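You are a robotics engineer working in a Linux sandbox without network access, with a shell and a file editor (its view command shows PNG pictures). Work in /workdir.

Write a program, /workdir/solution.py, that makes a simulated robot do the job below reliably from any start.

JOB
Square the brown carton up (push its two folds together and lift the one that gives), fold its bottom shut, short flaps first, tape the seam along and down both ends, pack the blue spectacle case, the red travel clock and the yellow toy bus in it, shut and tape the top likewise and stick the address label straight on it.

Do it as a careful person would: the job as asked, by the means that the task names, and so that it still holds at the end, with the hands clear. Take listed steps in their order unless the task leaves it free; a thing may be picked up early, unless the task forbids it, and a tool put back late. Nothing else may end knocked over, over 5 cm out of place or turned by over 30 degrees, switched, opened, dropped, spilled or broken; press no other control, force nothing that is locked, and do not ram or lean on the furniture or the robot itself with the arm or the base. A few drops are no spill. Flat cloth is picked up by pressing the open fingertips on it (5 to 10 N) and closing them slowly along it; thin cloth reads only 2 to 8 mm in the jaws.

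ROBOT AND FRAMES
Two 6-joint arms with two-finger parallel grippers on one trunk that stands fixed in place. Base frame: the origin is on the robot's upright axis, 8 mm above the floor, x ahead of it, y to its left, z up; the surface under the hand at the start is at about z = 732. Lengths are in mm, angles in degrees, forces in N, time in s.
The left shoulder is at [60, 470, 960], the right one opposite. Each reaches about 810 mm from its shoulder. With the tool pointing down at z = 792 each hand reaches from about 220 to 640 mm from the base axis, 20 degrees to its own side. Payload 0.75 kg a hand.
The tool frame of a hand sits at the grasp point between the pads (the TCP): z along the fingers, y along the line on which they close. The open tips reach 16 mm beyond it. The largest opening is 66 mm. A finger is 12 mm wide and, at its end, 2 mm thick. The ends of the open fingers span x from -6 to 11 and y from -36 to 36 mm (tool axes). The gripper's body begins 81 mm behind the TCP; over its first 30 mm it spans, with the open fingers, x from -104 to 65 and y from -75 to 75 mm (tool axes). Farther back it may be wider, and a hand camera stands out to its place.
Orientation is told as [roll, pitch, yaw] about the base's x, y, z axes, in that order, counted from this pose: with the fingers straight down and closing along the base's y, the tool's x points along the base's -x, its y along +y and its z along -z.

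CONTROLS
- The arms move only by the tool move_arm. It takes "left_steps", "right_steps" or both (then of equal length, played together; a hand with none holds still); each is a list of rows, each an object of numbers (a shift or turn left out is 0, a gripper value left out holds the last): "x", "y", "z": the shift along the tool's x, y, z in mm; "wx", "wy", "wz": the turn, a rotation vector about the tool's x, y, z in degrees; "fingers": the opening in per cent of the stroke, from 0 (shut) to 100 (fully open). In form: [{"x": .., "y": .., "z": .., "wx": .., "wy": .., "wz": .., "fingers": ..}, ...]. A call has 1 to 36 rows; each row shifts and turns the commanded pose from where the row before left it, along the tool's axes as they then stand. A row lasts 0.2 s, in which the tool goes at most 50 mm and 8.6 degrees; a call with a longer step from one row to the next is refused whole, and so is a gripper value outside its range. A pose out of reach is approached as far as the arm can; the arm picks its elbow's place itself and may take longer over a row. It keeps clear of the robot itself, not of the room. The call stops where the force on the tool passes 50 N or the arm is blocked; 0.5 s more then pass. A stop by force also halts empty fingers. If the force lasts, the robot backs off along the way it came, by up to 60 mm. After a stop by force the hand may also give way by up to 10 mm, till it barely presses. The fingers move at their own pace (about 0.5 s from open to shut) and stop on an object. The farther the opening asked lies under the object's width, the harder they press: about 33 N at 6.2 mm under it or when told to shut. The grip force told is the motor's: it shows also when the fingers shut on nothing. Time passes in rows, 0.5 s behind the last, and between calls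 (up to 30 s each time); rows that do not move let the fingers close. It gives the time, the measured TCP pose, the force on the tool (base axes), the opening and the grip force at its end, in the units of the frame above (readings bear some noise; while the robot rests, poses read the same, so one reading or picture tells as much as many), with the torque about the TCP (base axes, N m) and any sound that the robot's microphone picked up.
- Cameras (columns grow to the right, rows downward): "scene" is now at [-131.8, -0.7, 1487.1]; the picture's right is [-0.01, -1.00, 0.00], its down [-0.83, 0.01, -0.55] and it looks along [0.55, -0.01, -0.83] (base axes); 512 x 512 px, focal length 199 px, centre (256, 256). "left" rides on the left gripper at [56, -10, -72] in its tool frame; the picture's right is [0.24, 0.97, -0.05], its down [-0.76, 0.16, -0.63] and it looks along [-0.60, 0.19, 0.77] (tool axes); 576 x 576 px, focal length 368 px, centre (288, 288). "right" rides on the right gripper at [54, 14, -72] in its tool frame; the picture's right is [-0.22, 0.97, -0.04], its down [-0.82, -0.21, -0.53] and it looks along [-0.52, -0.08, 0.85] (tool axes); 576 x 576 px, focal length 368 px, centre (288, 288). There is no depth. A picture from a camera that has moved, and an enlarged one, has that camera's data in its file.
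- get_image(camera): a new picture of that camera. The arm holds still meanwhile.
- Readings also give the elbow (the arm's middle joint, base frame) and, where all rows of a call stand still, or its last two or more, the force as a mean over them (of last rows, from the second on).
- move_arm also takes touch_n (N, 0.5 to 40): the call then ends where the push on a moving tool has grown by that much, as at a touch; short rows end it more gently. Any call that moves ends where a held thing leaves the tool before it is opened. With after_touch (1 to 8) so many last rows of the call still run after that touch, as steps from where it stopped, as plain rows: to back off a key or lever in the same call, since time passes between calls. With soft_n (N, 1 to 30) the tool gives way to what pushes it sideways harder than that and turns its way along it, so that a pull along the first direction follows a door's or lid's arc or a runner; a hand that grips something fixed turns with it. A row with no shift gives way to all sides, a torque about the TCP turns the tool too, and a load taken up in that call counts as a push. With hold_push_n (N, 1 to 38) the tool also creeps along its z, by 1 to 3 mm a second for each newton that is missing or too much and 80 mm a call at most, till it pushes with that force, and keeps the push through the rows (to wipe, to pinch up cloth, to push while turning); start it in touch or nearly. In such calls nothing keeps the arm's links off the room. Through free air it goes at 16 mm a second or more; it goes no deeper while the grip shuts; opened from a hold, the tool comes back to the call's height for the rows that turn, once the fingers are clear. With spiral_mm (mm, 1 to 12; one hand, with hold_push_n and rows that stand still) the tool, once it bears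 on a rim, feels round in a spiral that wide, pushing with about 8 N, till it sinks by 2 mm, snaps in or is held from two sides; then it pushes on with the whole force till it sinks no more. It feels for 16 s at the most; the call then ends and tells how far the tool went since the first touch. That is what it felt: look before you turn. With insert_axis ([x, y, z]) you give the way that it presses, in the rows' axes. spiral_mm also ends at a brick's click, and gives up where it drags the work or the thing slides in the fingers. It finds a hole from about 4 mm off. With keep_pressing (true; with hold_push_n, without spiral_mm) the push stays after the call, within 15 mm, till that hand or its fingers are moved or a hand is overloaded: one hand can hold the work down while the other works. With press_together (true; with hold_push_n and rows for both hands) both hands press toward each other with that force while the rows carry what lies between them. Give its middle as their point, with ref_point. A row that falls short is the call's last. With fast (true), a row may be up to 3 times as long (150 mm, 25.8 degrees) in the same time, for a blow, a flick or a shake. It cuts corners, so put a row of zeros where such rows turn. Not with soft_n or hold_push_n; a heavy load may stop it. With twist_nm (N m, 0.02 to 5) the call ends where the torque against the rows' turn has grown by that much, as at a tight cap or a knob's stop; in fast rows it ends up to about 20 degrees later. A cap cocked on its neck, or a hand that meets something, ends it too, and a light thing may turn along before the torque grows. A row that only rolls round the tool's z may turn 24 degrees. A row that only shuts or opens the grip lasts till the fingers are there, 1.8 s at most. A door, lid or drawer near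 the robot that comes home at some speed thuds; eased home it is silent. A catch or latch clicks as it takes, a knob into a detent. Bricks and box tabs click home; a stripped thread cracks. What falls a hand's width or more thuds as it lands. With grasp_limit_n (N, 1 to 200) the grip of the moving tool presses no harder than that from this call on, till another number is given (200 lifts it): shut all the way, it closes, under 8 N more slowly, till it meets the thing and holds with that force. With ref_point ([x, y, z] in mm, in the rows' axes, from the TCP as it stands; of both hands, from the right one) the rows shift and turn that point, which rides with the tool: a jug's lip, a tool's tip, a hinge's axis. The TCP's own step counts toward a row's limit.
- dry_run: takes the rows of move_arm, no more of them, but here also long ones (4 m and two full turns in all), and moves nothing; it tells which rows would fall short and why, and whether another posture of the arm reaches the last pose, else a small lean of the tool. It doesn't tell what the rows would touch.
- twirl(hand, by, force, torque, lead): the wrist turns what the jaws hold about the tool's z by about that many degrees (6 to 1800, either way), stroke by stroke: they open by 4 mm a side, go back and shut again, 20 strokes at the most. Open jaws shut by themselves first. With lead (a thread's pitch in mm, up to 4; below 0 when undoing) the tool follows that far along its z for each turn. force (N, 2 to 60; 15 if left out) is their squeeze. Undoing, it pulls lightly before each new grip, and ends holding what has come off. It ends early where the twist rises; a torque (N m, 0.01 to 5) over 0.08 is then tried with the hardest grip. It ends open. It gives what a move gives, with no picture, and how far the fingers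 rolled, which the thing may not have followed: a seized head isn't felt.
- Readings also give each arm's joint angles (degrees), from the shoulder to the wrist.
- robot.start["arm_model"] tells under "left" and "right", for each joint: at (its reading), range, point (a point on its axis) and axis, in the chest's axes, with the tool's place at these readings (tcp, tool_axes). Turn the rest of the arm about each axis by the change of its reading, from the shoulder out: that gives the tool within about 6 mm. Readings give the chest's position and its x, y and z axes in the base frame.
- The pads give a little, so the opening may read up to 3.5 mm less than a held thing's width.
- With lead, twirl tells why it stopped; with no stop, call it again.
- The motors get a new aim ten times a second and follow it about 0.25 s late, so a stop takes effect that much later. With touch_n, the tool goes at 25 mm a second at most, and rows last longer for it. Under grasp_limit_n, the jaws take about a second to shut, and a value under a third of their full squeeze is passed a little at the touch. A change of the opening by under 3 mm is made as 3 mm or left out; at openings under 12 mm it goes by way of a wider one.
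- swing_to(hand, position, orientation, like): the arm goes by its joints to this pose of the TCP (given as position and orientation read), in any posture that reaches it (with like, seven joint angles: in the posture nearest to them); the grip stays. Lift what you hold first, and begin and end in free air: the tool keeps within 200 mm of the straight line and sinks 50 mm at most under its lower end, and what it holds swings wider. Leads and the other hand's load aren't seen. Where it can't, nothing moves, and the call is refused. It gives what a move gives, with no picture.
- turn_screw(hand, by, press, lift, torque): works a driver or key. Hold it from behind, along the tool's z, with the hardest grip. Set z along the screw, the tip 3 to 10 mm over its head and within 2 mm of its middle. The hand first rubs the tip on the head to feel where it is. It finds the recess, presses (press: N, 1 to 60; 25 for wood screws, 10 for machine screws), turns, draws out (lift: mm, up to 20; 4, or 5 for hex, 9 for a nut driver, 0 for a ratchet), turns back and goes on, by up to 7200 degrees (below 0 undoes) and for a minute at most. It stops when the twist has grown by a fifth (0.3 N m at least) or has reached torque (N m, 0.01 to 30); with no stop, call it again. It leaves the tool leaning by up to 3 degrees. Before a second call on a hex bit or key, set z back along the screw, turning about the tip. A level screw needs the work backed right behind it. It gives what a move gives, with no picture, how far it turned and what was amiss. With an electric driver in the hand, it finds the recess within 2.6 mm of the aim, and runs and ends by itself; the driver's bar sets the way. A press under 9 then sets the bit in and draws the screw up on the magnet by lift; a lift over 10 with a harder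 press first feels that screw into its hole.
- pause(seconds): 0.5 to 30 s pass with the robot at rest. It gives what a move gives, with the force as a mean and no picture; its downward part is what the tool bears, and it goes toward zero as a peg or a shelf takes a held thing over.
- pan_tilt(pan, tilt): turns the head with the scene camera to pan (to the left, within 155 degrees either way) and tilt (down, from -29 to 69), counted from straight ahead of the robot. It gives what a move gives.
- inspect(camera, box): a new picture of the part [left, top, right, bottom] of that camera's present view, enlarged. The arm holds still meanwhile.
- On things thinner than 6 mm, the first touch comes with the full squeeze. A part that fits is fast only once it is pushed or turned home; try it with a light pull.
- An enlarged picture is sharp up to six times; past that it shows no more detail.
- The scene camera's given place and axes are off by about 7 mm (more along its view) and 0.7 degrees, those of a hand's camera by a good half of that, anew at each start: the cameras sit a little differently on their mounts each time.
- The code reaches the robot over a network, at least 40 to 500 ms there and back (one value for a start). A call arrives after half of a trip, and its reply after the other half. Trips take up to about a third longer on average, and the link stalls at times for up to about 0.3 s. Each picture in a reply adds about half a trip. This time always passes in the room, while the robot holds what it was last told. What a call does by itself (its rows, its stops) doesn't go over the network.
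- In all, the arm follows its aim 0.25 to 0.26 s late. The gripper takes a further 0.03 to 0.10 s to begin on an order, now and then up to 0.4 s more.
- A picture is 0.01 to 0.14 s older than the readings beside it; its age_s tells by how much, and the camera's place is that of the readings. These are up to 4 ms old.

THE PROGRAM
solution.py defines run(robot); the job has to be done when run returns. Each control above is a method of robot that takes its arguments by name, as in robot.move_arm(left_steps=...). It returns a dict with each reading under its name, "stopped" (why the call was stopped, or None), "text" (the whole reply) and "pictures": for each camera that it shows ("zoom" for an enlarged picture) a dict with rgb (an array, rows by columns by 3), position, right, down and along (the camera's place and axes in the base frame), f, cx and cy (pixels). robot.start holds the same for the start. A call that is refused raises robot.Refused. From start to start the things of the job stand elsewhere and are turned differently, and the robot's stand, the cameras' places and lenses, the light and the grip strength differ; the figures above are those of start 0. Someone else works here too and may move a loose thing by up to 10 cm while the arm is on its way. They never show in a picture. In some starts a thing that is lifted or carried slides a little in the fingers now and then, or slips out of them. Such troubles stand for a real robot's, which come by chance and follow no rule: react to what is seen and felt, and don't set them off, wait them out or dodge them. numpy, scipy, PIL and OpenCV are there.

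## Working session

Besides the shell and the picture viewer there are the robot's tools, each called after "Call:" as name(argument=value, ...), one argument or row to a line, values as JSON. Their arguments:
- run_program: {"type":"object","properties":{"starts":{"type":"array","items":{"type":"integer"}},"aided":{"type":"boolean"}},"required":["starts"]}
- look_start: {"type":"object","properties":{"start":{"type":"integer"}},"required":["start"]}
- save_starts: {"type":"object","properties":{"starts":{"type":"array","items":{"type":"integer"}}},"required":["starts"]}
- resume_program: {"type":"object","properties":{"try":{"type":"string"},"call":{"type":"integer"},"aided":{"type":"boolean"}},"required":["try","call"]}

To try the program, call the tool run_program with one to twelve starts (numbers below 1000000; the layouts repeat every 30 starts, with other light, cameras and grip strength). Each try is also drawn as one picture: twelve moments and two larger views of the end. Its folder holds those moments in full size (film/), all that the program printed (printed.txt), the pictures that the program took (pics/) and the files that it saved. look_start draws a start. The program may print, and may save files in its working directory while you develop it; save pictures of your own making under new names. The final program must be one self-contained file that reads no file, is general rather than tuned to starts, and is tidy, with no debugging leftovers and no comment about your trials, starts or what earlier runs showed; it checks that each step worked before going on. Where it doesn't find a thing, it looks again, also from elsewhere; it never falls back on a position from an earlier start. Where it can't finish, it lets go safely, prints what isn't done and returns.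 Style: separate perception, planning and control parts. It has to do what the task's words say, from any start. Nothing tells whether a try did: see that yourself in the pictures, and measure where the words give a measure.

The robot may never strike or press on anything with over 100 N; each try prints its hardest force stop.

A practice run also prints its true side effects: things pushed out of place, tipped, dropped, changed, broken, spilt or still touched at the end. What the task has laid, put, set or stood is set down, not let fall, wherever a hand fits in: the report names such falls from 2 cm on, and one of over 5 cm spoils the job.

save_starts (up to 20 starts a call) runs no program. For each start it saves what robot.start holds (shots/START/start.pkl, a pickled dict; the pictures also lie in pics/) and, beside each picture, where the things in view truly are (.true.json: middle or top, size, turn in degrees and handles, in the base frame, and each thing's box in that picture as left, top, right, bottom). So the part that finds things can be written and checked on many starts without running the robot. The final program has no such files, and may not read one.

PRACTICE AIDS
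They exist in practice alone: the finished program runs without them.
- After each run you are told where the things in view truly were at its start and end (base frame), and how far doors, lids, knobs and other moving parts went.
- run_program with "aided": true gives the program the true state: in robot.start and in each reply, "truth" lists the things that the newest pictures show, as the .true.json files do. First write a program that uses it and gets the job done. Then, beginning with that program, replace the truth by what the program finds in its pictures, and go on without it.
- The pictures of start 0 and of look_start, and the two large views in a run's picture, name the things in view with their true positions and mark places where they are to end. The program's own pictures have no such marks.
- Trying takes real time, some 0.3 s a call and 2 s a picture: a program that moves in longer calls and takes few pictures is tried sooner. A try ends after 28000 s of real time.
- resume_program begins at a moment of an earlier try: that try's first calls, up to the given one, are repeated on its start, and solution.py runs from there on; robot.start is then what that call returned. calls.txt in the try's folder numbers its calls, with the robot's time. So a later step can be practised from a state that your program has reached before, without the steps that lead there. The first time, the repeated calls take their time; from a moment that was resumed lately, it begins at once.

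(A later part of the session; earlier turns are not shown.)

```bash
cd /workdir/dev; grep -n "def " lib.py; grep -n "HAND_BLOCKS =" -A4 ../src/b_robot.py; cat > t247.py <<'E'
from cp import *
import json
from PIL import Image
lib.log=lambda *a:None
job=load_job('148_start317','tape_bottom'); sc=job.scene
print(sc.table, inspect.getsource(Picture.__init__) if 0 else '')
def pic(n):
    return load_pic(f'/workdir/runs/151_start247/pics/{n}_zoom.png')
E
grep -n "class Picture" -A22 ../src/c_picture.py; ls ../runs/150_start238/pics | wc -l; cat ../runs/150_start238/printed.txt; cat ../runs/149_start227/printed.txt
```

```text
8:def R_from_rpy(rpy): return Rotation.from_euler('xyz', rpy, degrees=True).as_matrix() @ TOOL_DOWN
9:def six(q7): return np.array(q7, float)[[0, 1, 3, 4, 5, 6]]
10:def f1(v): return np.round(np.asarray(v, float), 1).tolist()
11:def montage(ims,cols,path='/workdir/tmp/m.png'):
18:def load_pic(path,errors=None):
23:def f0(v): return np.round(np.asarray(v, float)).astype(int).tolist()
24:def crop(p,c,half,n=400,im=None):
26:def layout(s):
31:def errors47(s): return np.array(eval([l for l in open(f'/workdir/runs/047_start{s}/log.txt') if l.startswith('[')][-1]))
32:def draw(im,p,lines,col=(0,255,0),k=1):
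20:HAND_BLOCKS = [((-22, -75, -113), (15, 75, -81)),   # in tool axes: rail, motor, bracket, camera
21-               ((-46, -30, -185), (25, 30, -105)),
22-               ((-125, -26, -160), (-40, 26, -91)),
23-               ((15, -18, -95), (65, 18, -66))]
24-
5:class Picture:
6-    """An image with its camera: x to the right, y down, z along the view."""
7-
8-    def __init__(self, rgb, camera, focal, centre):
9-        self.rgb, self.camera, self.focal, self.centre = rgb, camera, focal, centre
10-        self.hidden = None
11-
12-    @classmethod
13-    def from_reply(cls, data):
14-        axes = Rotation.from_matrix(np.column_stack([data['right'], data['down'], data['along']]))
15-        camera = Pose(np.asarray(data['position'], float), axes.as_matrix())
16-        return cls(np.ascontiguousarray(data['rgb']), camera, data['f'], vec(data['cx'], data['cy']) - 0.5)
17-
18-    def corrected(self, error):
19-        camera = Pose(self.camera.p + error[:3], from_rotvec(error[3:6]) @ self.camera.R)
20-        return Picture(self.rgb, camera, self.focal, self.centre)
21-
22-    def project(self, points):
23-        local = self.camera.local(points)
24-        return self.centre + self.focal * local[..., :2] / np.maximum(local[..., 2:], 1.0)
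25-
26-    def scale(self, point):
27-        """Pixels per mm at a point."""
0
Once more, since the long flaps do not stay apart.
Once more, since the long flaps jam.
Once more, since the tape has gaps.
The parcel is packed, taped and labelled.
Once more, since the long flaps jam.
Once more, since the long flaps jam.
Once more, since a thing is not where it was.
Once more, since a thing is not where it was.
Once more, since a thing is not where it was.
Once more, since a thing is not where it was.
Once more, since a thing is not where it was.
Once more, since a thing is not where it was.
Once more, since a thing is not where it was.
Once more, since a thing is not where it was.
Once more, since a thing is not where it was.
Once more, since a thing is not where it was.
Once more, since a thing is not where it was.
Stopped, since a thing is not where it was. Not done: taping the top; sticking the address label on.ls: cannot access '../runs/150_start238/pics': No such file or directory
```

```bash
cd /workdir/dev; cat > t247.py <<'E'
from cp import *
lib.log=lambda *a:None
job=load_job('148_start317','tape_bottom'); sc=job.scene
sc.calibration.table=738. if 0 else sc.calibration.table
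print(sc.table)
P=lambda n: load_pic(f'/workdir/runs/151_start247/pics/{n}_zoom.png')
c=sc.carton._replace(base=upright(395,-90,740,-44),under=90.,flaps=vec(-33,58,-33,92))
cs={}
for n in (552,570,590,612):
    p=P(n); e=Edges(p,c.middle); e.ignore_grain()
    c=match_carton(e,c,119,32,0,40); cs[n]=c
    print(n,f0(c.base.p),round(c.base.yaw),f0(c.flaps),f1(np.array(e.quality(c.lines(p)))*(100,1)), round(Blocks([ROBOT_PLATE]).gaps(c.outline()).min()))
p=P(590); f=Finder(p,vec(480,-330,740)); g=f.find(GUN,area(vec(480,-330,740),150,150,6)); print(f0(g.pose.p),g.pose.yaw,g.score)
boxes=g.boxes()+[ROBOT_PLATE]
for n in (552,590):
    c=cs[n]
    pl=plan_first_long_flap(c,boxes,'right')
    print(round(pl.slack,2),round(np.degrees(np.arccos(-pl.option['right'][0].pose.R[2,2]))),round(c.base.local(pl.option['left'][4].pose.at(TIP))[0]))
    R=Room('right',boxes,26)
    for lean in (68,62,56,50,44):
        a,d=pressing(c.rim.at((84,-34,(lean-70)/2)),tool_axes(inward(c.base,'right'),lean),26,-8*UP,95)
        q=[R.arm.inverse(k.pose) for k in (a,d)]; print('    ',lean,[round(R.arm.margin(k)) for k in q],[round(R.gaps(k).min()) for k in q], f0(P(555).project(a.pose.at(TIP))),round(d.pose.at(hand_points(26))[:,2].min()-740))
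    R=Room('left',boxes,26)
    for al in (60,40,20,0):
        w=list(long_strokes(c,'left',-al)); print(al,[round(R.slack(k),2) for k in w],f0(P(555).project(w[0][0].pose.at(TIP))))
print(P(555).rgb.shape)
E
OMP_NUM_THREADS=1 python3 t247.py
```

```text
752.0158631498093Traceback (most recent call last):
  File "/workdir/dev/t247.py", line 10, in <module>
    p=P(n); e=Edges(p,c.middle); e.ignore_grain()
  File "/workdir/dev/t247.py", line 6, in <lambda>
    P=lambda n: load_pic(f'/workdir/runs/151_start247/pics/{n}_zoom.png')
                ~~~~~~~~^^^^^^^^^^^^^^^^^^^^^^^^^^^^^^^^^^^^^^^^^^^^^^^^^
  File "/workdir/dev/lib.py", line 19, in load_pic
    d=pickle.load(open(path[:-4]+'.pkl','rb')); p=Picture(np.array(Image.open(path[:-4]+'.png')),Pose(*d['cam']),d['f'],d['c'])
                  ~~~~^^^^^^^^^^^^^^^^^^^^^^^
FileNotFoundError: [Errno 2] No such file or directory: '/workdir/runs/151_start247/pics/552_zoom.pkl'
```

View /workdir/runs/151_start247/pics/555_zoom.png

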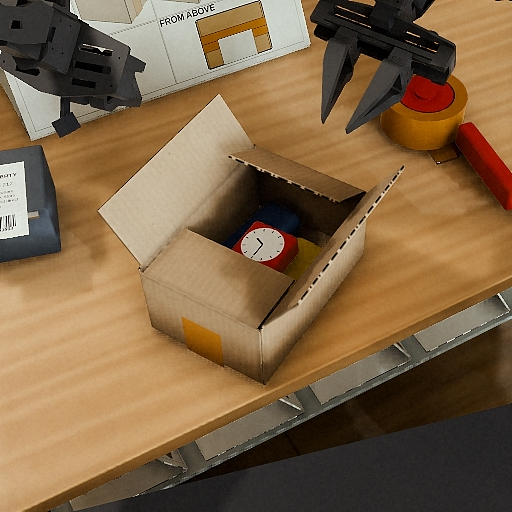

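```bash
cd /workdir/dev; cat ../runs/151_start247/pics/552_zoom.json | head -c 600; python3 - <<'E'
s=open('t247.py').read()
s=s.replace("P=lambda n: load_pic(f'/workdir/runs/151_start247/pics/{n}_zoom.png')","""import json
def P(n,run='151_start247'):
    f=f'/workdir/runs/{run}/pics/{n}_zoom'; d=json.load(open(f+'.json')); d['rgb']=np.array(Image.open(f+'.png').convert('RGB'))
    for k,a in (('f','focal'),('position','pos')):
        if k not in d: d[k]=[v for kk,v in d.items() if kk.startswith(a)][0]
    return Picture.from_reply(d)""")
open('t247.py','w').write(s)
E
OMP_NUM_THREADS=1 python3 t247.py
```

```text
{"position": [-130.6, -20.3, 1491.6], "right": [-0.2573, -0.9663, 0.0], "down": [-0.7717, 0.2055, -0.6018], "along": [0.5816, -0.1549, -0.7986], "f": 839.7, "cx": 289.7, "cy": 303.2, "age_s": 0.037}752.0158631498093Traceback (most recent call last):
  File "/workdir/dev/t247.py", line 15, in <module>
    p=P(n); e=Edges(p,c.middle); e.ignore_grain()
              ~~~~~^^^^^^^^^^^^
  File "/workdir/tmp/_all.py", line 585, in __init__
    self.ignore(picture.hidden)
    ~~~~~~~~~~~^^^^^^^^^^^^^^^^
  File "/workdir/tmp/_all.py", line 588, in ignore
    self.unseen |= mask
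numpy._core._exceptions._UFuncOutputCastingError: Cannot cast ufunc 'bitwise_or' output from dtype('O') to dtype('bool') with casting rule 'same_kind'
```

```bash
cd /workdir/dev; sed -i 's/    return Picture.from_reply(d)/    p=Picture.from_reply(d); p.hidden=p.cover(TRUNK_SOLIDS); return p/' t247.py; OMP_NUM_THREADS=1 python3 t247.py
```

```text
752.0158631498093
552 [433, -131, 740] -46 [-32, 58, -41, 93] [24.4, 3319.0] 123
570 [330, -187, 740] -44 [-32, 58, -38, 92] [26.3, 3429.4] 26
590 [326, -182, 740] -45 [-32, 59, -38, 90] [26.3, 3258.4] 21
612 [278, -177, 740] -68 [-34, 60, -5, 96] [27.2, 3153.3] -4
[465, -446, 740] 5.1000000000000005 1.1432414023451827
0.78 68 20
     68 [14, 20] [144, 75] [328, 124] 77
     62 [17, 24] [153, 79] [328, 126] 84
     56 [21, 29] [160, 86] [328, 128] 92
     50 [24, 33] [167, 94] [328, 131] 91
     44 [27, 38] [174, 103] [328, 133] 88
60 [0.0, 0.0, 0.0, 0.0, 0.0, 0.0] [168, 73]
40 [0.0, 0.0, 0.0, 0.0, 0.0, 0.0] [157, 84]
20 [0.0, 0.0, 0.78, 0.78, 0.0, 0.0] [145, 95]
0 [0.92, 0.93, 2.01, 1.92, 0.0, 0.0] [132, 106]
1.0 68 40
     68 [22, 28] [153, 82] [414, 190] 77
     62 [26, 29] [162, 86] [413, 193] 84
     56 [30, 31] [168, 93] [413, 195] 92
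     50 [34, 33] [175, 101] [413, 197] 91
     44 [38, 35] [182, 110] [412, 199] 88
60 [0.0, 0.0, 0.0, 0.0, 0.0, 0.0] [240, 135]
40 [0.0, 0.0, 0.68, 1.38, 0.0, 0.0] [229, 148]
20 [0.9, 1.58, 1.91, 1.74, 0.0, 0.0] [217, 160]
0 [2.04, 2.12, 1.63, 1.37, 0.45, 1.31] [205, 174]
(512, 512, 3)
```

```bash
cd /workdir; cat dev/sub.py; ls runs/*/log.txt | tail -30 | tr '\n' ' '; grep -n "log" src/z_dev.py | head -20; f=$(grep -l "shut_top" runs/1[34]*/log.txt | tail -1); echo $f; sed -n '/shut_top/,/tape_top/p' $f | cut -c1-200 | sed -n '22,75p'
```

```text
def sub(f,a,b,n=1):
    import glob
    f=glob.glob('/workdir/src/'+f+'*')[0]; s=open(f).read(); assert s.count(a)>=1 and (n==0 or s.count(a)==n),(f,s.count(a),a); open(f,'w').write(s.replace(a,b))
def between(f,a,b,new):
    import glob
    f=glob.glob('/workdir/src/'+f+'*')[0]; s=open(f).read(); i=s.index(a); j=s.index(b,i+1) if b else len(s); open(f,'w').write(s[:i]+new+s[j:])
runs/140_start201/log.txt runs/140_start205/log.txt runs/140_start207/log.txt runs/140_start208/log.txt runs/140_start209/log.txt runs/141_start208/log.txt runs/142_start208/log.txt runs/143_start200/log.txt runs/147_start167/log.txt runs/147_start208/log.txt runs/147_start211/log.txt runs/147_start212/log.txt runs/147_start213/log.txt runs/147_start214/log.txt runs/147_start215/log.txt runs/147_start217/log.txt runs/147_start218/log.txt runs/147_start220/log.txt runs/148_start312/log.txt runs/148_start313/log.txt runs/148_start314/log.txt runs/148_start315/log.txt runs/148_start316/log.txt runs/148_start317/log.txt runs/148_start318/log.txt runs/148_start319/log.txt runs/148_start320/log.txt runs/148_start321/log.txt runs/148_start322/log.txt runs/148_start323/log.txt 7:LOG=open('log.txt','w',buffering=1)
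11:def log(*a): _print(*a,file=LOG)
12:def print(*a): log('PRINT',*a); _print(*a)
22:                s.n+=1; log(f'#{s.n} REFUSED',name,e); raise
28:            if r['stopped'] or extra: log(f'#{s.n} !!',name,(r['stopped'] or '')[:150],[e[:170] for e in extra])
47:    p=_view(s,*a); f=sys._getframe(1); tag=f.f_code.co_name.strip('<>_'); save_pic(s,p,tag); log(f'#{s.robot.n} t={s.robot.t:.0f} view {tag}<{f.f_back.f_code.co_name}',truth_line(s.robot.fresh)); return p
52:        log(f'#{s.robot.n} {f.f_code.co_name}',*[f"{h[0].upper()} {f0(x.tip)} sf{f0(x.shortfall)} F{f0(x.force)} w{x.width:.0f}".replace(', ',',') for h,x in s.arms.items() if h in k])
56:    dump(JOB,s.robot.n); p=_hv(s,side); save_pic(s,p,'hand'); log(f'#{s.robot.n} hand view'); return p
72:    log(f'== {name} done #{job.rig.robot.n} t={job.rig.robot.t:.0f}')
78:    log('  carton q=%.2f len=%.0f'%Edges.last,*((f0(c.panels()[0].corners().mean(0)),'yaw %.1f corner %.1f'%(c.base.yaw,c.corner),f0(c.flaps)) if c else ('NONE',))); return c
88:        spy.n,d=min(loaded,key=lambda x:sum(np.abs(x[1]['arms'][h].q_read-job.arms[h].q_read).sum()+np.abs(x[1]['arms'][h].force-job.arms[h].force).sum()*.01 for h in SIDES)); job.__dict__.update(d); log('resumed at',spy.n)
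94:            log(traceback.format_exc()); print('FAILED',name,f'#{spy.n}',repr(e)[:150]); break
102:        if f.f_code.co_name!='travel': log(f'#{s.robot.n} {f.f_code.co_name}',*[f"{h[0].upper()} {f0(x.tip)} sf{f0(x.shortfall)} F{f0(x.force)} w{x.width:.0f}".replace(', ',',') for h,x in s.arms.items() if h in k])
runs/140_start209/log.txt
fits [np.float64(1.15), None, None, None]
found tape gun ([516, -502, 773], 9, np.float64(1.15))
#536 t=1289 view is_gone<straddle bbf=90 btf=44 bw=93 rbf=90 rtf=90 rw=87 [415.0, -49.0, 800.0] -40.0 90
there 0.47 1185
#537 sinks_to R [485,-528,774] sf[1,0,1] F[0,0,1] w54
#538 sinks_to R [484,-529,764] sf[1,0,0] F[-1,0,1] w54
#539 grasp R [485,-529,764] sf[0,0,0] F[-2,0,2] w22
#540 take_gun R [486,-528,815] sf[-1,-1,0] F[0,0,-5] w22
#544 t=1312 view look_at_gun<see_gun_seat bbf=90 btf=44 bw=93 fbf=90 ftf=53 ltf=90 rbf=90 rtf=90 rw=87 [415.0, -49.0, 800.0] -40.0 90
gun [9.6, -0.7, 1.8, -2.2, 15.0, 1.5] 1.06
#547 t=1321 view look_at_carton<_look2 bbf=90 btf=44 bw=93 fbf=90 ftf=53 lbf=90 ltf=90 lw=87 rtf=90 [415.0, -49.0, 800.0] -40.0 90
  carton q=0.25 len=2095 [327, -164, 800] yaw -40.1 corner 92.5 [44, 92, 54, 93]
#549 hold_down L [337,-75,855] sf[0,-4,-1] F[1,0,13] w65
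#550 draw_tape R [515,-210,973] sf[0,0,-1] F[4,1,-3] w22
#551 !! move_arm  ['heard: rip, snap, rip, snap, rip']
#551 press_roller R [506,-201,989] sf[3,-5,-1] F[4,-3,-6] w23
sunk 5.5 [4, -4, -1]
#552 !! move_arm  ['heard: rip, snap, rip, snap, rip']
#552 press_roller R [505,-201,988] sf[2,-4,1] F[5,-4,-7] w23
sunk 2.8 [6, -5, -2]
#553 !! move_arm  ['heard: rip']
#553 press_roller R [506,-203,1018] sf[0,-1,0] F[6,-2,-6] w23
sunk -0.1 [6, -5, -2]
#554 !! move_arm  ['heard: rip, rip, rip']
#554 press_roller R [448,-158,1039] sf[-1,4,8] F[3,1,1] w22
sunk 4.3 [6, -5, 4]
#555 !! move_arm  ['heard: rip, rip, rip']
#555 press_roller R [449,-159,1037] sf[-2,5,6] F[3,0,6] w22
sunk 2.1 [6, -5, 6]
#556 !! move_arm  ['heard: rip']
#556 press_roller R [413,-127,1038] sf[-2,4,4] F[3,1,5] w22
sunk -0.3 [6, -5, 5]
#557 draw_tape L [339,-78,887] sf[-2,0,-3] F[0,-2,-1] w66
#560 hold_down L [381,-48,851] sf[7,-8,3] F[0,7,33] w0
#561 !! move_arm  ['heard: rip, rip, rip']
#561 press_roller R [343,-69,1043] sf[-3,5,0] F[1,-2,5] w22
sunk -4.3 [5, -4, 3]
#562 !! move_arm  ['heard: rip, rip, rip']
#562 press_roller R [267,-4,1033] sf[-3,4,2] F[0,-3,4] w22
sunk -2.2 [4, -4, 3]
#563 press_roller R [207,54,952] sf[-16,8,-1] F[-3,2,-2] w22
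sunk 19.2 [-12, 10, -9]
#564 t=1370 view look_at_gun<see_gun_seat bbf=90 btf=90 bw=93 fbf=90 ftf=90 lbf=90 ltf=90 lw=87 rtf=90 [415.0, -49.0, 800.0] -40.0 90
gun [3.6, -1.0, 4.0, -2.2, 15.8, -3.7] 0.98
#565 !! move_arm  ['heard: rip, rip']
#565 press_roller R [198,57,951] sf[-2,2,-3] F[-8,7,-3] w23
sunk 1.2 [-1, 1, -1]
#566 !! move_arm  ['heard: rip, snap, rip']
#566 press_roller R [197,57,925] sf[-1,2,-2] F[-9,6,-2] w23
sunk 0.4 [-1, 1, -1]
#567 !! move_arm  ['heard: snap']
#567 cut_tape R [228,28,957] sf[3,1,-4] F[-6,6,-4] w23
#568 draw_tape R [537,-229,1061] sf[-3,2,-3] F[-2,-2,-5] w22
#569 twist_off L [389,-56,886] sf[-1,0,-2] F[0,0,-1] w0
```

```bash
cd /workdir; cat > tmp/x.py <<'E'
import glob,re,numpy as np
pat=re.compile(r'([LR]) (\[.*?\]) sf(\[.*?\]) F(\[.*?\]) w(\d+)')
for f in sorted(glob.glob('runs/1[1-4]*/log.txt')):
    L=open(f).read().split('\n'); seq=[]; last=''
    for i,l in enumerate(L+['']):
        if 'push_through' in l and 'sf' in l: seq.append({m[0]:[np.array(eval(v)) for v in m[1:]] for m in pat.findall(l)})
        elif '!!' in l: continue
        else:
            if len(seq)>8:
                for h in 'LR':
                    if h in seq[0] and all(24<=s[h][3]<=28 for s in seq if h in s):
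                        after=next((x for x in L[i:] if 'carton q' in x),'')
                        g=lambda x:(re.findall(r'(\[.*?\]) yaw (\S+)',x) or [('[0,0,0]',0)])[0]
                        d=np.array(eval(g(after)[0]))-eval(g(last)[0])
                        print(f[5:-8],h,'z',[int(s[h][0][2]-seq[0][h][0][2]) for s in seq[1:4]],'sf',[int(s[h][1][2]) for s in seq[:5]],'F',[int(s[h][2][2]) for s in seq[:4]],'xy',seq[0][h][1][:2],seq[2][h][1][:2],'moved',d[:2])
            seq=[]
            if 'carton q' in l: last=l
E
python3 tmp/x.py | tail -48
```

```text
112_start5 R z [-9, -9, -9] sf [3, 12, 0, 0, 0] F [2, 1, 19, 20] xy [ 4 -2] [3 1] moved [ 19 -46]
112_start5 R z [-8, -9, -9] sf [3, 12, 1, 0, 0] F [3, 2, 18, 18] xy [ 3 -3] [3 0] moved [ 21 -37]
112_start5 R z [-9, -10, -10] sf [3, 11, 1, 0, 0] F [2, 3, 15, 17] xy [ 3 -1] [2 1] moved [ 23 -37]
112_start5 R z [-2, -12, -12] sf [3, 6, 9, 0, 0] F [2, 11, 6, 14] xy [ 3 -2] [ 3 -1] moved [ 32 -32]
112_start5 R z [-6, -8, -8] sf [0, 7, 2, 0, 0] F [2, 6, 11, 14] xy [ 4 -2] [3 0] moved [26 -8]
116_start10 R z [0, -1, -1] sf [1, 2, 0, 0, 0] F [8, 16, 18, 18] xy [2 2] [2 2] moved [0 0]
116_start11 R z [-3, -3, -3] sf [0, 3, 0, 0, 0] F [6, 14, 17, 17] xy [2 1] [2 1] moved [0 0]
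116_start15 R z [-7, -9, -9] sf [2, 9, 3, 0, 0] F [5, 5, 16, 19] xy [ 3 -1] [2 1] moved [-1  0]
116_start20 R z [-2, -2, -3] sf [1, 3, 0, 0, 0] F [6, 14, 14, 17] xy [ 3 -2] [ 3 -2] moved [-2  2]
116_start21 R z [-2, -2, -2] sf [0, 2, 0, 0, 0] F [7, 16, 18, 17] xy [2 0] [1 0] moved [-1  0]
116_start25 R z [-1, -1, -1] sf [1, 3, 0, 0, 0] F [7, 15, 19, 19] xy [3 1] [3 1] moved [-1 -1]
116_start29 R z [-2, -2, -2] sf [0, 2, 0, 0, 0] F [6, 13, 15, 15] xy [2 2] [1 1] moved [-1  0]
116_start8 R z [-2, -2, -2] sf [4, 5, 0, 0, 0] F [6, 12, 18, 18] xy [5 0] [ 3 -1] moved [ 1 -3]
125_start1 R z [-2, -2, -2] sf [0, 2, 0, 0, 0] F [7, 14, 16, 18] xy [3 1] [3 1] moved [-1 -1]
125_start33 L z [-3, -3, -3] sf [1, 3, 0, 0, 0] F [6, 12, 17, 17] xy [ 3 -1] [ 3 -2] moved [6 3]
125_start34 L z [-1, -1, -1] sf [2, 3, 0, 0, 0] F [8, 15, 17, 18] xy [ 3 -2] [ 3 -2] moved [3 3]
125_start37 R z [-2, -2, -2] sf [0, 2, 0, 0, 0] F [6, 16, 18, 18] xy [2 0] [2 0] moved [0 0]
125_start52 R z [0, 0, 0] sf [1, 1, 0, 0, 0] F [10, 20, 19, 18] xy [2 0] [1 0] moved [ 0 -1]
125_start56 R z [-3, -3, -3] sf [1, 4, 0, 0, 0] F [5, 14, 18, 18] xy [4 0] [ 3 -1] moved [ 0 -1]
132_start100 R z [0, 0, 0] sf [0, 1, 0, 0, 0] F [8, 16, 17, 16] xy [3 1] [2 0] moved [-1  1]
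132_start102 R z [0, -1, -1] sf [0, 1, 0, 0, 0] F [8, 18, 17, 18] xy [3 0] [ 3 -1] moved [-1 -1]
132_start103 R z [-2, -2, -2] sf [1, 3, 0, 0, 0] F [7, 16, 16, 18] xy [3 0] [2 0] moved [-1  1]
132_start105 R z [-3, -3, -3] sf [1, 4, 0, 0, 0] F [6, 14, 17, 17] xy [5 0] [5 0] moved [0 0]
132_start106 R z [-2, -2, -2] sf [1, 3, 0, 0, 0] F [6, 15, 15, 14] xy [ 3 -1] [ 2 -1] moved [ 0 -1]
132_start108 R z [0, 0, 0] sf [0, 1, 0, 0, 0] F [8, 16, 17, 18] xy [1 0] [1 0] moved [-1 -1]
132_start90 R z [-5, -5, -5] sf [-2, 3, 0, 0, 0] F [7, 11, 14, 14] xy [2 1] [2 0] moved [-2  3]
132_start92 R z [-1, -1, -1] sf [0, 1, 0, 0, 0] F [7, 17, 18, 18] xy [ 3 -1] [ 3 -1] moved [-1  0]
132_start95 R z [-1, -1, -1] sf [1, 2, 0, 0, 0] F [8, 15, 17, 18] xy [ 2 -1] [ 2 -1] moved [-2  2]
132_start98 R z [-1, -2, -1] sf [2, 4, 0, 0, 0] F [6, 14, 16, 17] xy [ 1 -4] [ 0 -4] moved [0 2]
132_start99 R z [-3, -3, -3] sf [1, 4, 0, 0, 0] F [7, 15, 18, 18] xy [3 0] [ 3 -1] moved [0 0]
136_start153 R z [-3, -3, -3] sf [1, 3, 0, 0, 0] F [6, 14, 18, 18] xy [3 0] [3 0] moved [-1  1]
136_start154 R z [-4, -4, -4] sf [0, 4, 0, 0, 0] F [6, 14, 18, 18] xy [1 0] [ 2 -1] moved [0 0]
136_start156 R z [-7, -7, -7] sf [-2, 4, 0, 0, 0] F [7, 13, 14, 16] xy [1 0] [ 3 -2] moved [-1  0]
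136_start157 R z [-1, -1, -1] sf [1, 2, 0, 0, 0] F [8, 17, 18, 19] xy [2 0] [2 0] moved [ 0 -1]
136_start172 R z [0, 0, 0] sf [1, 2, 0, 0, 0] F [6, 17, 18, 19] xy [2 1] [2 1] moved [-1 -2]
136_start173 R z [-2, -2, -2] sf [1, 4, 0, 0, 0] F [6, 13, 15, 14] xy [ 1 -1] [ 1 -2] moved [-2  1]
136_start174 R z [0, 0, 0] sf [2, 2, 0, 0, 0] F [8, 17, 20, 19] xy [ 0 -2] [ 0 -1] moved [ 0 -1]
136_start176 R z [-2, -2, -3] sf [-1, 2, 0, 0, 0] F [7, 14, 17, 18] xy [ 0 -2] [ 1 -2] moved [ 1 -1]
140_start181 R z [-2, -2, -2] sf [0, 3, 0, 0, 0] F [8, 13, 18, 18] xy [ 1 -1] [ 1 -1] moved [0 0]
140_start189 R z [-3, -3, -3] sf [0, 4, 0, 0, 0] F [7, 11, 16, 16] xy [2 0] [ 0 -1] moved [-1  3]
140_start191 R z [-1, -1, -1] sf [1, 3, 0, 0, 0] F [7, 16, 19, 19] xy [4 3] [3 3] moved [ 0 -1]
140_start194 R z [-1, -1, -1] sf [2, 2, 0, 0, 0] F [8, 16, 18, 19] xy [ 3 -1] [ 3 -1] moved [0 0]
140_start197 R z [-1, -1, -1] sf [0, 1, 0, 0, 0] F [8, 17, 17, 18] xy [3 1] [3 1] moved [-1  1]
140_start199 R z [-1, -1, -1] sf [3, 4, 0, 0, 0] F [6, 16, 19, 19] xy [5 1] [5 0] moved [-1 -1]
140_start201 R z [-4, -4, -4] sf [0, 4, 0, 0, 0] F [6, 13, 17, 16] xy [3 0] [2 0] moved [ 0 -1]
140_start205 R z [-3, -3, -3] sf [0, 3, 0, 0, 0] F [6, 15, 18, 17] xy [1 2] [1 2] moved [-3  2]
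140_start207 R z [0, -1, -1] sf [1, 2, 0, 0, 0] F [6, 14, 18, 17] xy [ 2 -2] [ 1 -2] moved [-1 -1]
140_start209 R z [-1, -1, -1] sf [1, 3, 0, 0, 0] F [6, 16, 18, 17] xy [2 0] [ 3 -1] moved [-1 -1]
```

```bash
cd /workdir; cat > tmp/x.py <<'E'
import glob,re,numpy as np
pat=re.compile(r'([LR]) (\[.*?\]) sf(\[.*?\]) F(\[.*?\]) w(\d+)')
for f in sorted(glob.glob('runs/1[2-4]*/log.txt')):
    L=open(f).read().split('\n'); seq=[]
    for i,l in enumerate(L+['']):
        if 'push_through' in l and 'sf' in l: seq.append({m[0]:[np.array(eval(v)) for v in m[1:]] for m in pat.findall(l)})
        elif '!!' in l: continue
        else:
            if len(seq)>15:
                for h in 'LR':
                    if all(h in s and s[h][3]<3 for s in seq) and np.abs(seq[-1][h][0]-seq[-7][h][0]).max()<6:
                        print(f[5:-8],h,'sf',[int(s[h][1][2]) for s in seq[-10:-5]],'F',[int(s[h][2][2]) for s in seq[-10:-5]], min(s[h][2][2] for s in seq[-8:]))
            seq=[]
E
python3 tmp/x.py | awk '{print $NF, $0}' | sort -n | head -6
cat > tmp/e.py <<'E'
import sys; sys.path.insert(0,'/workdir/dev')
from sub import *
sub('j_','''carton.rim.at((-84 * sign, 34 * sign, (lean - 70) / 2))''','''carton.rim.at((-73 * sign, 34 * sign, 0.65 * (lean - 73)))''')
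sub('j_','''    return first @ upright(0, height * before, height * (not carton.lying), 0), last @ upright(0, 0, height, 0)''',
'''    return first.shifted(height * carton.tube.R[:, 2]), last.shifted(height * UP)''')
sub('j_','''    before, after = (shape.tube.R[:, 2] @ frame.R[:, 1] for shape, frame in ((carton, first), (site, last)))
    if site.lying:
''','''    if site.lying:
        after = site.tube.R[:, 2] @ last.R[:, 1]
''')
sub('q_','''        """Lead both hands through their goals; at a jam they go back.

        One that trails pushes harder, and one that holds the carton down follows where it gives."""''',
'''        """Lead both hands through their goals; at a jam, or if the carton gets away, they go back.

        One that trails pushes harder, and one that holds the carton down follows where it gives."""''')
sub('q_','''            if not moved or max(trails.values(), default=0) > 24:
''','''            loose = any(given[side] + arm.shortfall[2] > 20 and arm.force[2] < 5
                        for side, arm in self.arms.items() if given[side])
            if not moved or loose or max(trails.values(), default=0) > 24:
''')
sub('q_','''        def all_needs(scene, carton, boxes):
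            yield from needs(scene, carton, boxes)
            yield planner(carton, boxes).slack

        carton = self.scene.carton if planner(self.scene.carton, self.scene.boxes()) else self.settle(all_needs)
''','''        def own_needs(scene, carton, boxes):
            yield scene.edge_distance(carton.middle) / 10 - 5
            yield planner(carton, boxes).slack

        def all_needs(scene, carton, boxes):
            yield from needs(scene, carton, boxes)
            yield from own_needs(scene, carton, boxes)

        carton = self.scene.carton if self.has_room(own_needs) else self.settle(all_needs)
''')
sub('f_',"""namedtuple('Carton', 'base lying corner flaps under')""","""namedtuple('Carton', 'base lying corner flaps under tilt', defaults=[0.0])""")
sub('f_','''`under` the same for the other end."""''','''`under` the same for the other end.
    A lying carton may lean on something: `tilt` tells how steeply it rises toward its free end."""''')
sub('f_','''            fold = self.base @ Pose(BOARD * UP, rot_x(90))
''','''            foot = (DEPTH / 2 if self.tilt > 0 else -DEPTH / 2 - FLAP) * EY
            fold = self.base @ Pose(foot, rot_x(-self.tilt)) @ Pose(BOARD * UP - foot, rot_x(90))
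''')
sub('f_','''        return self.base.at(carton_outline(self.lying, round(self.corner), tuple(np.round(self.flaps)), self.under))
''','''        flaps = tuple(np.round(self.flaps))
        return self.base.at(carton_outline(self.lying, round(self.corner), flaps, self.under, self.tilt))
''')
sub('g_','''        """Find the carton near a guess, else farther from it; of several possible shapes, the one that fits best."""
        for reach, turn, enough in ((119, 32, 0.17), (252, 64, 0.11)):
''','''        """Find the carton near a guess, else farther off, else leaning; of several shapes, the one that fits best."""
        leaning = [shape._replace(tilt=tilt) for shape in shapes if shape.lying and shape.under for tilt in TILTS]
        searches = [(shapes, 119, 32, 0.17), (shapes, 252, 64, 0.11), (leaning, 119, 32, 0.17)]
        for options, reach, turn, enough in searches[:3 if leaning else 2]:
''')
sub('g_','''shear, 0) for shape in shapes),''','''shear, 0) for shape in options),''')
sub('g_','''ITEMS = (CASE, BUS, CLOCK)
''','''ITEMS = (CASE, BUS, CLOCK)
TILTS = (-36, -28, 22, 28, 34, 40)      # at which a fallen carton may lean on the robot or on the label's feeder
''')
E
python3 tmp/e.py; cd dev; cat > t255.py <<'E'
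from cp import *
import json,time
lib.log=lambda *a:None
def P(n,run='151_start255'):
    f=f'/workdir/runs/{run}/pics/{n}_zoom'; d=json.load(open(f+'.json')); d['rgb']=np.array(Image.open(f+'.png').convert('RGB'))
    p=Picture.from_reply(d); p.hidden=p.cover(TRUNK_SOLIDS); return p
print(glob.glob('/workdir/runs/148_start315/cp*'))
job=load_job('148_start315','get_ready'); sc=job.scene; print(sc.table)
c=Carton.standing(upright(320,-10,sc.table,-20),0.,90.)
sc.carton=c; sc.view=lambda *a:P(481)
p=P(481); e=Edges(p,c.middle); e.ignore_grain()
for sh in c.tumbled():
  if sh.lying:
    for t in (0,)+TILTS:
        f=match_carton(e,sh._replace(tilt=t),119,32,0,0); print(t,f0(f.middle),round(f.base.yaw),round(e.total(f.lines(p).counted_once(p),1)),round(e.quality(f.lines(p))[0],2),round(Blocks(sc.fixtures()).gaps(f.outline()).min()))
t=time.time(); f=sc.look_at_carton(c,shapes=c.tumbled()); print(f and (f0(f.middle),f.tilt,f.base.yaw,f.corner,f0(f.panels()[0].corners().mean(0))),time.time()-t)
sc.taken|={BUS}
options=[f._replace(base=b,lying=False) for b in sites(sc.table)]
def slacks(site,boxes):
    yield from filling_slacks(sc,site,boxes)
    yield 2*plan_carrying(f,site,boxes).slack
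print('squeeze',plan_squeeze(pivots(f,f._replace(lying=False))[:1],sc.boxes()).slack)
t=time.time(); ch=choose_place(sc,options,slacks); print(ch.slack,ch and (f0(ch.option[0].base.p),ch.option[0].base.yaw),time.time()-t)
E
OMP_NUM_THREADS=1 timeout 300 python3 t255.py; grep -n "Carton(" ../src/*.py
```

```text
12 125_start34 R sf [0, 0, 0, 0, 0] F [8, 12, 14, 13, 13] 12
12 125_start56 L sf [-3, -1, -1, -1, -1] F [7, 12, 12, 14, 12] 12
13 125_start1 L sf [-3, 0, 0, 0, 0] F [6, 14, 13, 14, 14] 13
13 132_start92 L sf [-1, 0, 0, 0, 0] F [6, 14, 14, 14, 13] 13
13 136_start174 L sf [-1, 0, 0, 0, 0] F [4, 14, 14, 14, 13] 13
13 140_start194 L sf [-4, -2, -2, -2, -2] F [6, 15, 14, 14, 15] 13
['/workdir/runs/148_start315/cp_85.pkl', '/workdir/runs/148_start315/cp_126.pkl', '/workdir/runs/148_start315/cp_105.pkl', '/workdir/runs/148_start315/cp_get_ready.pkl', '/workdir/runs/148_start315/cp_64.pkl', '/workdir/runs/148_start315/cp_82.pkl', '/workdir/runs/148_start315/cp_103.pkl', '/workdir/runs/148_start315/cp_124.pkl', '/workdir/runs/148_start315/cp_67.pkl', '/workdir/runs/148_start315/cp_69.pkl', '/workdir/runs/148_start315/cp_6.pkl', '/workdir/runs/148_start315/cp_66.pkl', '/workdir/runs/148_start315/cp_123.pkl', '/workdir/runs/148_start315/cp_83.pkl', '/workdir/runs/148_start315/cp_5.pkl', '/workdir/runs/148_start315/cp_63.pkl', '/workdir/runs/148_start315/cp_7.pkl', '/workdir/runs/148_start315/cp_144.pkl', '/workdir/runs/148_start315/cp_65.pkl']
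744.5616991656066
0 [282, 55, 818] -14 68 0.07 -18
-36 [251, 85, 875] 5 61 0.09 -18
-28 [384, -113, 866] -32 21 -0.0 -8
22 [251, -26, 832] -26 45 0.04 -17
28 [246, -32, 833] -29 55 0.04 -13
34 [255, 184, 834] 12 45 0.06 -9
40 [253, 187, 833] 13 56 0.08 -10
0 [269, -6, 818] 167 88 0.06 -18
-36 [325, 92, 875] -178 98 0.11 39
-28 [329, 99, 866] 177 63 0.07 42
22 [264, 25, 832] 178 118 0.17 -17
28 [263, 36, 833] -179 108 0.16 -13
34 [317, 31, 834] 150 15 -0.01 19
40 [318, 32, 833] 153 11 -0.01 20
None 72.64220523834229
../src/f_carton.py:13:class Carton(namedtuple('Carton', 'base lying corner flaps under tilt', defaults=[0.0])):
../src/f_carton.py:110:        standing = Carton(foot, False, 180 - self.corner if self.shut else self.corner, np.zeros(4), under)
../src/f_carton.py:124:    carton = Carton(upright(0, 0, 0, 0), *shape)Traceback (most recent call last):
  File "/workdir/dev/t255.py", line 18, in <module>
    options=[f._replace(base=b,lying=False) for b in sites(sc.table)]
             ^^^^^^^^^^
AttributeError: 'NoneType' object has no attribute '_replace'
```

```bash
cd /workdir/dev; python3 - <<'E'
s=open('t255.py').read()
s=s.replace("print(glob.glob('/workdir/runs/148_start315/cp*'))\n","")
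s=s.replace("c=Carton.standing(upright(320,-10,sc.table,-20),0.,90.)","""p=P(473); r=p.camera.R@vec(*(vec(256,256)-p.centre)/p.focal,1); m=p.camera.p+r*(sc.table+120-p.camera.p[2])/r[2]; print(m)
c=Carton.standing(upright(*m[:2],sc.table,-25),0.,90.)""")
s=s.replace("t=time.time(); f=sc.look_at_carton(c,shapes=c.tumbled());","t=time.time(); f=max(F,key=lambda x:x[0])[1];").replace("print(t,f0(f.middle)","F.append((e.total(f.lines(p).counted_once(p),1),f)); print(t,f0(f.middle)").replace("for sh in c.tumbled()","F=[]\nfor sh in c.tumbled()")
open('t255.py','w').write(s)
E
OMP_NUM_THREADS=1 timeout 300 python3 t255.py
```

```text
744.5616991656066
[ 330.38 -153.33  864.56]
0 [365, -146, 818] -22 57 0.02 -7
-36 [249, -254, 875] -59 52 0.07 -6
-28 [385, -114, 866] -33 26 -0.0 -8
22 [332, -155, 832] -29 200 0.13 -3
28 [324, -165, 833] -31 441 0.25 -11
34 [321, -169, 834] -32 402 0.22 -2
40 [321, -166, 833] -32 180 0.08 -2
0 [339, -210, 818] 157 42 0.03 -3
-36 [294, -215, 875] 149 153 0.08 -2
-28 [291, -217, 866] 148 346 0.21 -12
22 [339, -184, 832] 159 13 0.01 4
28 [323, -186, 833] 149 12 0.0 2
34 [400, -190, 834] 148 -6 -0.03 -27
40 [283, -209, 833] 148 81 0.02 -12
([324, -165, 833], 28, -30.9, np.float64(90.0), [307, -193, 770]) 0.00033354759216308594
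squeeze 1.0
0.06205786449507163 ([320, -130, 745], -39.0) 13.030414581298828
```

```bash
cd /workdir; cat > tmp/e.py <<'E'
import sys; sys.path.insert(0,'/workdir/dev')
from sub import *
sub('g_','''TILTS = (-36, -28, 22, 28, 34, 40)      # at which a fallen carton may lean on the robot or on the label's feeder''',
'''TILTS = (23, 27, 31, 35, -23, -27, -31, -35)    # at which a fallen carton may lean on the robot or on the feeder''')
E
python3 tmp/e.py; python3 build.py final; python3 dev/lint.py; awk 'length>120' solution.py; nproc; cd dev; (OMP_NUM_THREADS=1 python3 sim.py : all > ../tmp/sim_all.txt 2>&1 &) ; F=""; for s in 242 243 244 245 246 248 249 250 257 291; do F="$F $(ls ../runs/151_start$s/pics/*zoom.png | tail -2 | head -1)"; done; python3 mont.py 5 360 $F
```

```text
unused var eye in seen_from 719
[438, 573, 674]
2
```

View /workdir/tmp/m.png

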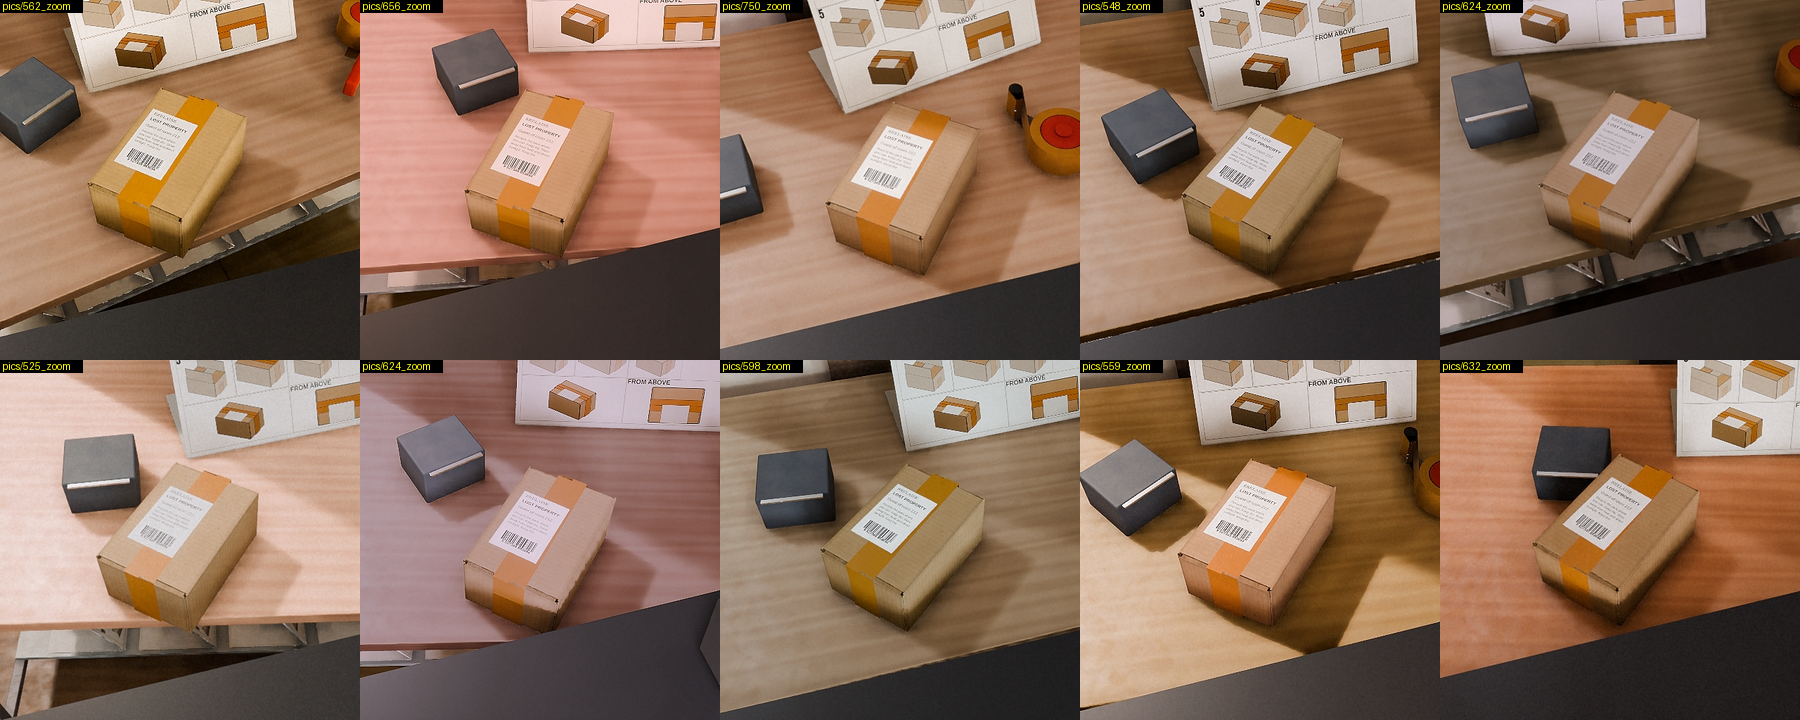

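```bash
cd /workdir/dev; ls ../runs/136_start157/cp_[a-z]* ../runs/147_start217/cp_[a-z]* 2>/dev/null | tr '\n' ' '; cat > t247b.py <<'E'
from cp import *
import time
lib.log=lambda *a:None
job=load_job('136_start157','pack'); sc=job.scene
print(f0(sc.carton.base.p),sc.edge_distance(sc.carton.middle))
for x,y in ((325,-185),(350,-170),(380,-150)):
    c=sc.carton=sc.carton._replace(base=upright(x,y,sc.table,-44),flaps=vec(-32,58,-38,92))
    planner=functools.partial(plan_short_flaps,pinching={'left':11})
    def slacks(site,boxes):
        yield from closing_slacks(sc,site,boxes)
        yield sc.edge_distance(site.middle)/10-5
        yield planner(site,boxes).slack
        if site is not c: yield 2*(plan_towing(c,site,boxes) or plan_carrying(c,site,boxes)).slack
    options=[c]+[c._replace(base=b) for b in sites(sc.table)]
    t=time.time(); ch=choose_place(sc,options,slacks); print(round(sc.edge_distance(c.middle)),ch.slack,ch and (f0(ch.option[0].base.p),ch.option[0].base.yaw,bool(plan_towing(c,ch.option[0],sc.boxes()))),time.time()-t)
E
OMP_NUM_THREADS=1 timeout 200 python3 t247b.py; cat ../tmp/sim_all.txt | cut -c1-200
```

```text
../runs/136_start157/cp_get_ready.pkl ../runs/136_start157/cp_pack.pkl ../runs/136_start157/cp_shut_bottom.pkl ../runs/136_start157/cp_shut_top.pkl ../runs/136_start157/cp_spread_flaps.pkl ../runs/136_start157/cp_square_up.pkl ../runs/136_start157/cp_stand_up.pkl ../runs/136_start157/cp_stick_label.pkl ../runs/136_start157/cp_tape_bottom.pkl ../runs/136_start157/cp_tape_top.pkl ../runs/136_start157/cp_turn_over.pkl ../runs/147_start217/cp_drop1.pkl ../runs/147_start217/cp_get_ready.pkl [400, -95, 739] 97.0082563656257
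1 0.6931429322945462 ([410, -90, 739], -44.0, True) 0.7503719329833984
29 0.6931429322945462 ([410, -90, 739], -44.0, True) 0.7328343391418457
63 2.857142857142857 ([380, -150, 739], -44.0, True) 0.09059786796569824
0 10s sim1000 [395, -90, -44]   
1 15s sim1067 [335, -130, -49]   
2 12s sim1082 [395, -110, -44]   
3 21s sim1122 [365, -150, -39]   
4 17s sim1087 [395, -90, -44]   HIT left feeder square_up>make_room>slide_flat_carton>skim
5 16s sim1092 [395, -150, -44]   
6 10s sim986 [425, -90, -44]   
7 9s sim998 [395, -90, -44]   
8 10s sim1004 [425, -90, -44]   
```

```bash
cd /workdir; sed -n '/def skim/,/def make_room/p' src/p_job.py; sed -n '/^def plan_sliding/,/^def plan_drag/p' src/i_plan_steps.py; grep -n "HIT" -B8 dev/sim.py | head -40
```

```text
    def skim(self, ways, table, across):
        """Lead fingertips along just above the table, where they would wedge, making up for their sideways lag."""
        rises, leads = dict.fromkeys(ways, 1.5), dict.fromkeys(ways, 0.0)
        for index in range(len(ways['right']) - 1):
            count = int(max(way[index].pose.gap(way[index + 1].pose)[0] for way in ways.values()) / 10) + 1
            for share in np.arange(1, count + 1) / count:
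                goals = {side: way[index].toward(way[index + 1], share) for side, way in ways.items()}
                shifts = {side: (table[side] + rises[side]) * UP + leads[side] * across for side in ways}
                self.rig.move(step=5, **{side: goal._replace(pose=goal.pose.shifted(shifts[side]))
                                         for side, goal in goals.items()})
                for side, goal in goals.items():
                    arm = self.arms[side]
                    lag = goal.pose.at(TIP) + (table[side] + 1) * UP - arm.tip
                    rises[side] = max(rises[side] + min(lag[2], 0) + (arm.force[2] > 6), -2)
                    leads[side] = np.clip(leads[side] + 0.7 * lag @ across, -12, 12) * goal.push.any()

    def slide_flat_carton(self, place):
        carton, plan = self.scene.carton, plan_sliding(self.scene, place)
        if self.gun_hinders(plan, lambda scene: plan_sliding(scene, place)):
            return self.lay_gun_aside(carton)
        moved, ways = plan.needed
        self.travel_both({side: way[0] for side, way in ways.items()})
        self.check_unmoved(carton)
        table = self.feel_table({side: way[1].pose for side, way in ways.items()})
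        log('felt', f1(list(table.values())))
        self.skim({side: way[1:-2] + way[-3:-1] for side, way in ways.items()}, table, moved.base.R[:, 1])
        self.rig.move(step=10, **{side: way[-1] for side, way in ways.items()})
        self.scene.carton = moved

    def make_room(self):
def plan_sliding(scene, place):
    """How to bring the flat carton toward a place: clamped by its ends or, if that is cramped, nudged along.

    At need it is nudged toward the left hand, for only both hands can draw it away from the robot."""
    def cost(frame):
        return np.dot(frame.gap(goal), (1, 3)) + max(goal.p[0] - frame.p[0], 0)

    def worth(stage):
        return plan_slide(scene, *stage).slack / 0.45 * min((cost(start) - cost(stage[0])) / min(cost(start), 60), 1)

    start, goal, half, offsets = amid(scene.carton), amid(place), (LENGTH + WIDTH) / 2, either_way(102, 34)
    clamps = [{'left': (-half, y, 0, 0), 'right': (half, y + skew, 0, 180)}
              for y, skew in around(offsets, offsets) if y + skew in offsets]
    spots = [(half, y, 0, push) for y in offsets for push in (165, 180)]
    spots += [(x, -sign * (DEPTH / 2 + FLAP), 0, 90 * sign) for x in either_way(150, 50) for sign in (1, -1)]
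    nudges = [(nudged(start, spot), 0.0, [{'right': spot}]) for spot in spots]
    stages = [(start.toward(goal, share) @ upright(aside, 0, 0, 0), 4.0, clamps)
              for share, aside in ((0.6, 0), (1, 30), (0.6, 40), (0.3, 0), (0.3, 30), (0.6, -40), (0.3, -30))]
    stages += sorted(nudges, key=lambda stage: cost(stage[0]))
    stages = [(goal, 4.0, clamps)] + [stage for stage in stages if cost(stage[0]) < cost(start) - 15]
    best = best_of(stages, worth) or best_of(nudges[:6], lambda stage: 0.1 * plan_slide(scene, *stage).slack)
    return best and best._replace(option=plan_slide(scene, *best.option).option)


DRAG_PUSH = 10.0


def plan_drag(side, start, end, boxes):
29-        for i in range(n):
30-            hs=[h for h in SIDES if h+'_steps' in k]
31-            for h in hs:
32-                r=k[h+'_steps'][i]; s.put(h,s.p[h]@Pose(vec(*[r.get(a,0) for a in 'xyz']),from_rotvec([r.get('w'+a,0) for a in 'xyz'])),s.q[h],True)
33-                if 'fingers' in r: s.w[h]=r['fingers']*.66
34-            if s.job.scene.things and i%2==(n-1)%2:
35-                for h in hs:
36-                    o=Kinematics(OTHER[h]); qo=s.q[OTHER[h]]; g=Room(h,s.job.scene.fixtures()+hand_boxes(o.forward(qo))[:4]+o.links(qo),s.w[h]).gaps(s.q[h])
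37:                    if g.min()<2 and not (g.argmin()==2 and 'take_label' in s.where()): s.notes.append(f"HIT {h} {'leaflet feeder label plate baseL baseR rail motor bracket camera upper fore'.split()[g.argmin()]} {s.where()}")
```

```bash
cd /workdir; while pgrep -f sim.py >/dev/null; do sleep 3; done; tail -21 tmp/sim_all.txt | cut -c1-160
```

```text
9 56s sim1183 [335, -230, -44]   
10 11s sim1054 [395, -90, -44]   
11 21s sim1155 [350, -110, -49]   
12 8s sim1020 [395, -90, -44]   
13 9s sim1068 [395, -90, -44]   
14 8s sim1028 [395, -90, -44]   
15 33s sim1227 [335, -130, -44]   
16 16s sim1163 [395, -90, -44]   
17 13s sim1113 [380, -110, -44]   
18 29s sim1218 [415, -230, -44]   
19 11s sim1070 [395, -90, -44]   
20 13s sim1068 [425, -90, -44]   
21 16s sim1186 [350, -130, -49]   
22 11s sim1130 [395, -90, -44]   HIT left plate pack>pack_item>put_aside>pull_nearer>drag>advance
23 11s sim1077 [395, -90, -44]   
24 15s sim1090 [425, -90, -44]   
25 10s sim1037 [395, -90, -44]   
26 19s sim1140 [365, -110, -39]   HIT left feeder square_up>make_room>slide_flat_carton>feel_table
27 9s sim1049 [395, -90, -44]   
28 9s sim1041 [395, -90, -44]   
29 12s sim1098 [395, -90, -44]   
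```

```bash
cd /workdir; cp solution.py tmp/final_152.py; df -h . | tail -1; for d in runs/151_*; do echo $d $(stat -c %y $d/pics/000_scene.png | cut -c12-19) $(stat -c %y $d/printed.txt | cut -c12-19); done; diff tmp/final_151.py solution.py | grep -c '^[<>]'
```

```text
/dev/vda        252G  9.2G   72G  12% /
runs/151_start242 00:00:00 15:50:36
runs/151_start243 00:00:00 15:55:42
runs/151_start244 00:00:00 15:58:56
runs/151_start245 00:00:00 15:53:58
runs/151_start246 00:00:00 15:55:46
runs/151_start247 00:00:00 15:56:39
runs/151_start248 00:00:00 15:51:20
runs/151_start249 00:00:00 15:54:13
runs/151_start250 00:00:00 15:52:49
runs/151_start255 00:00:00 15:53:17
runs/151_start257 00:00:00 15:53:11
runs/151_start291 00:00:00 15:54:53
40
```

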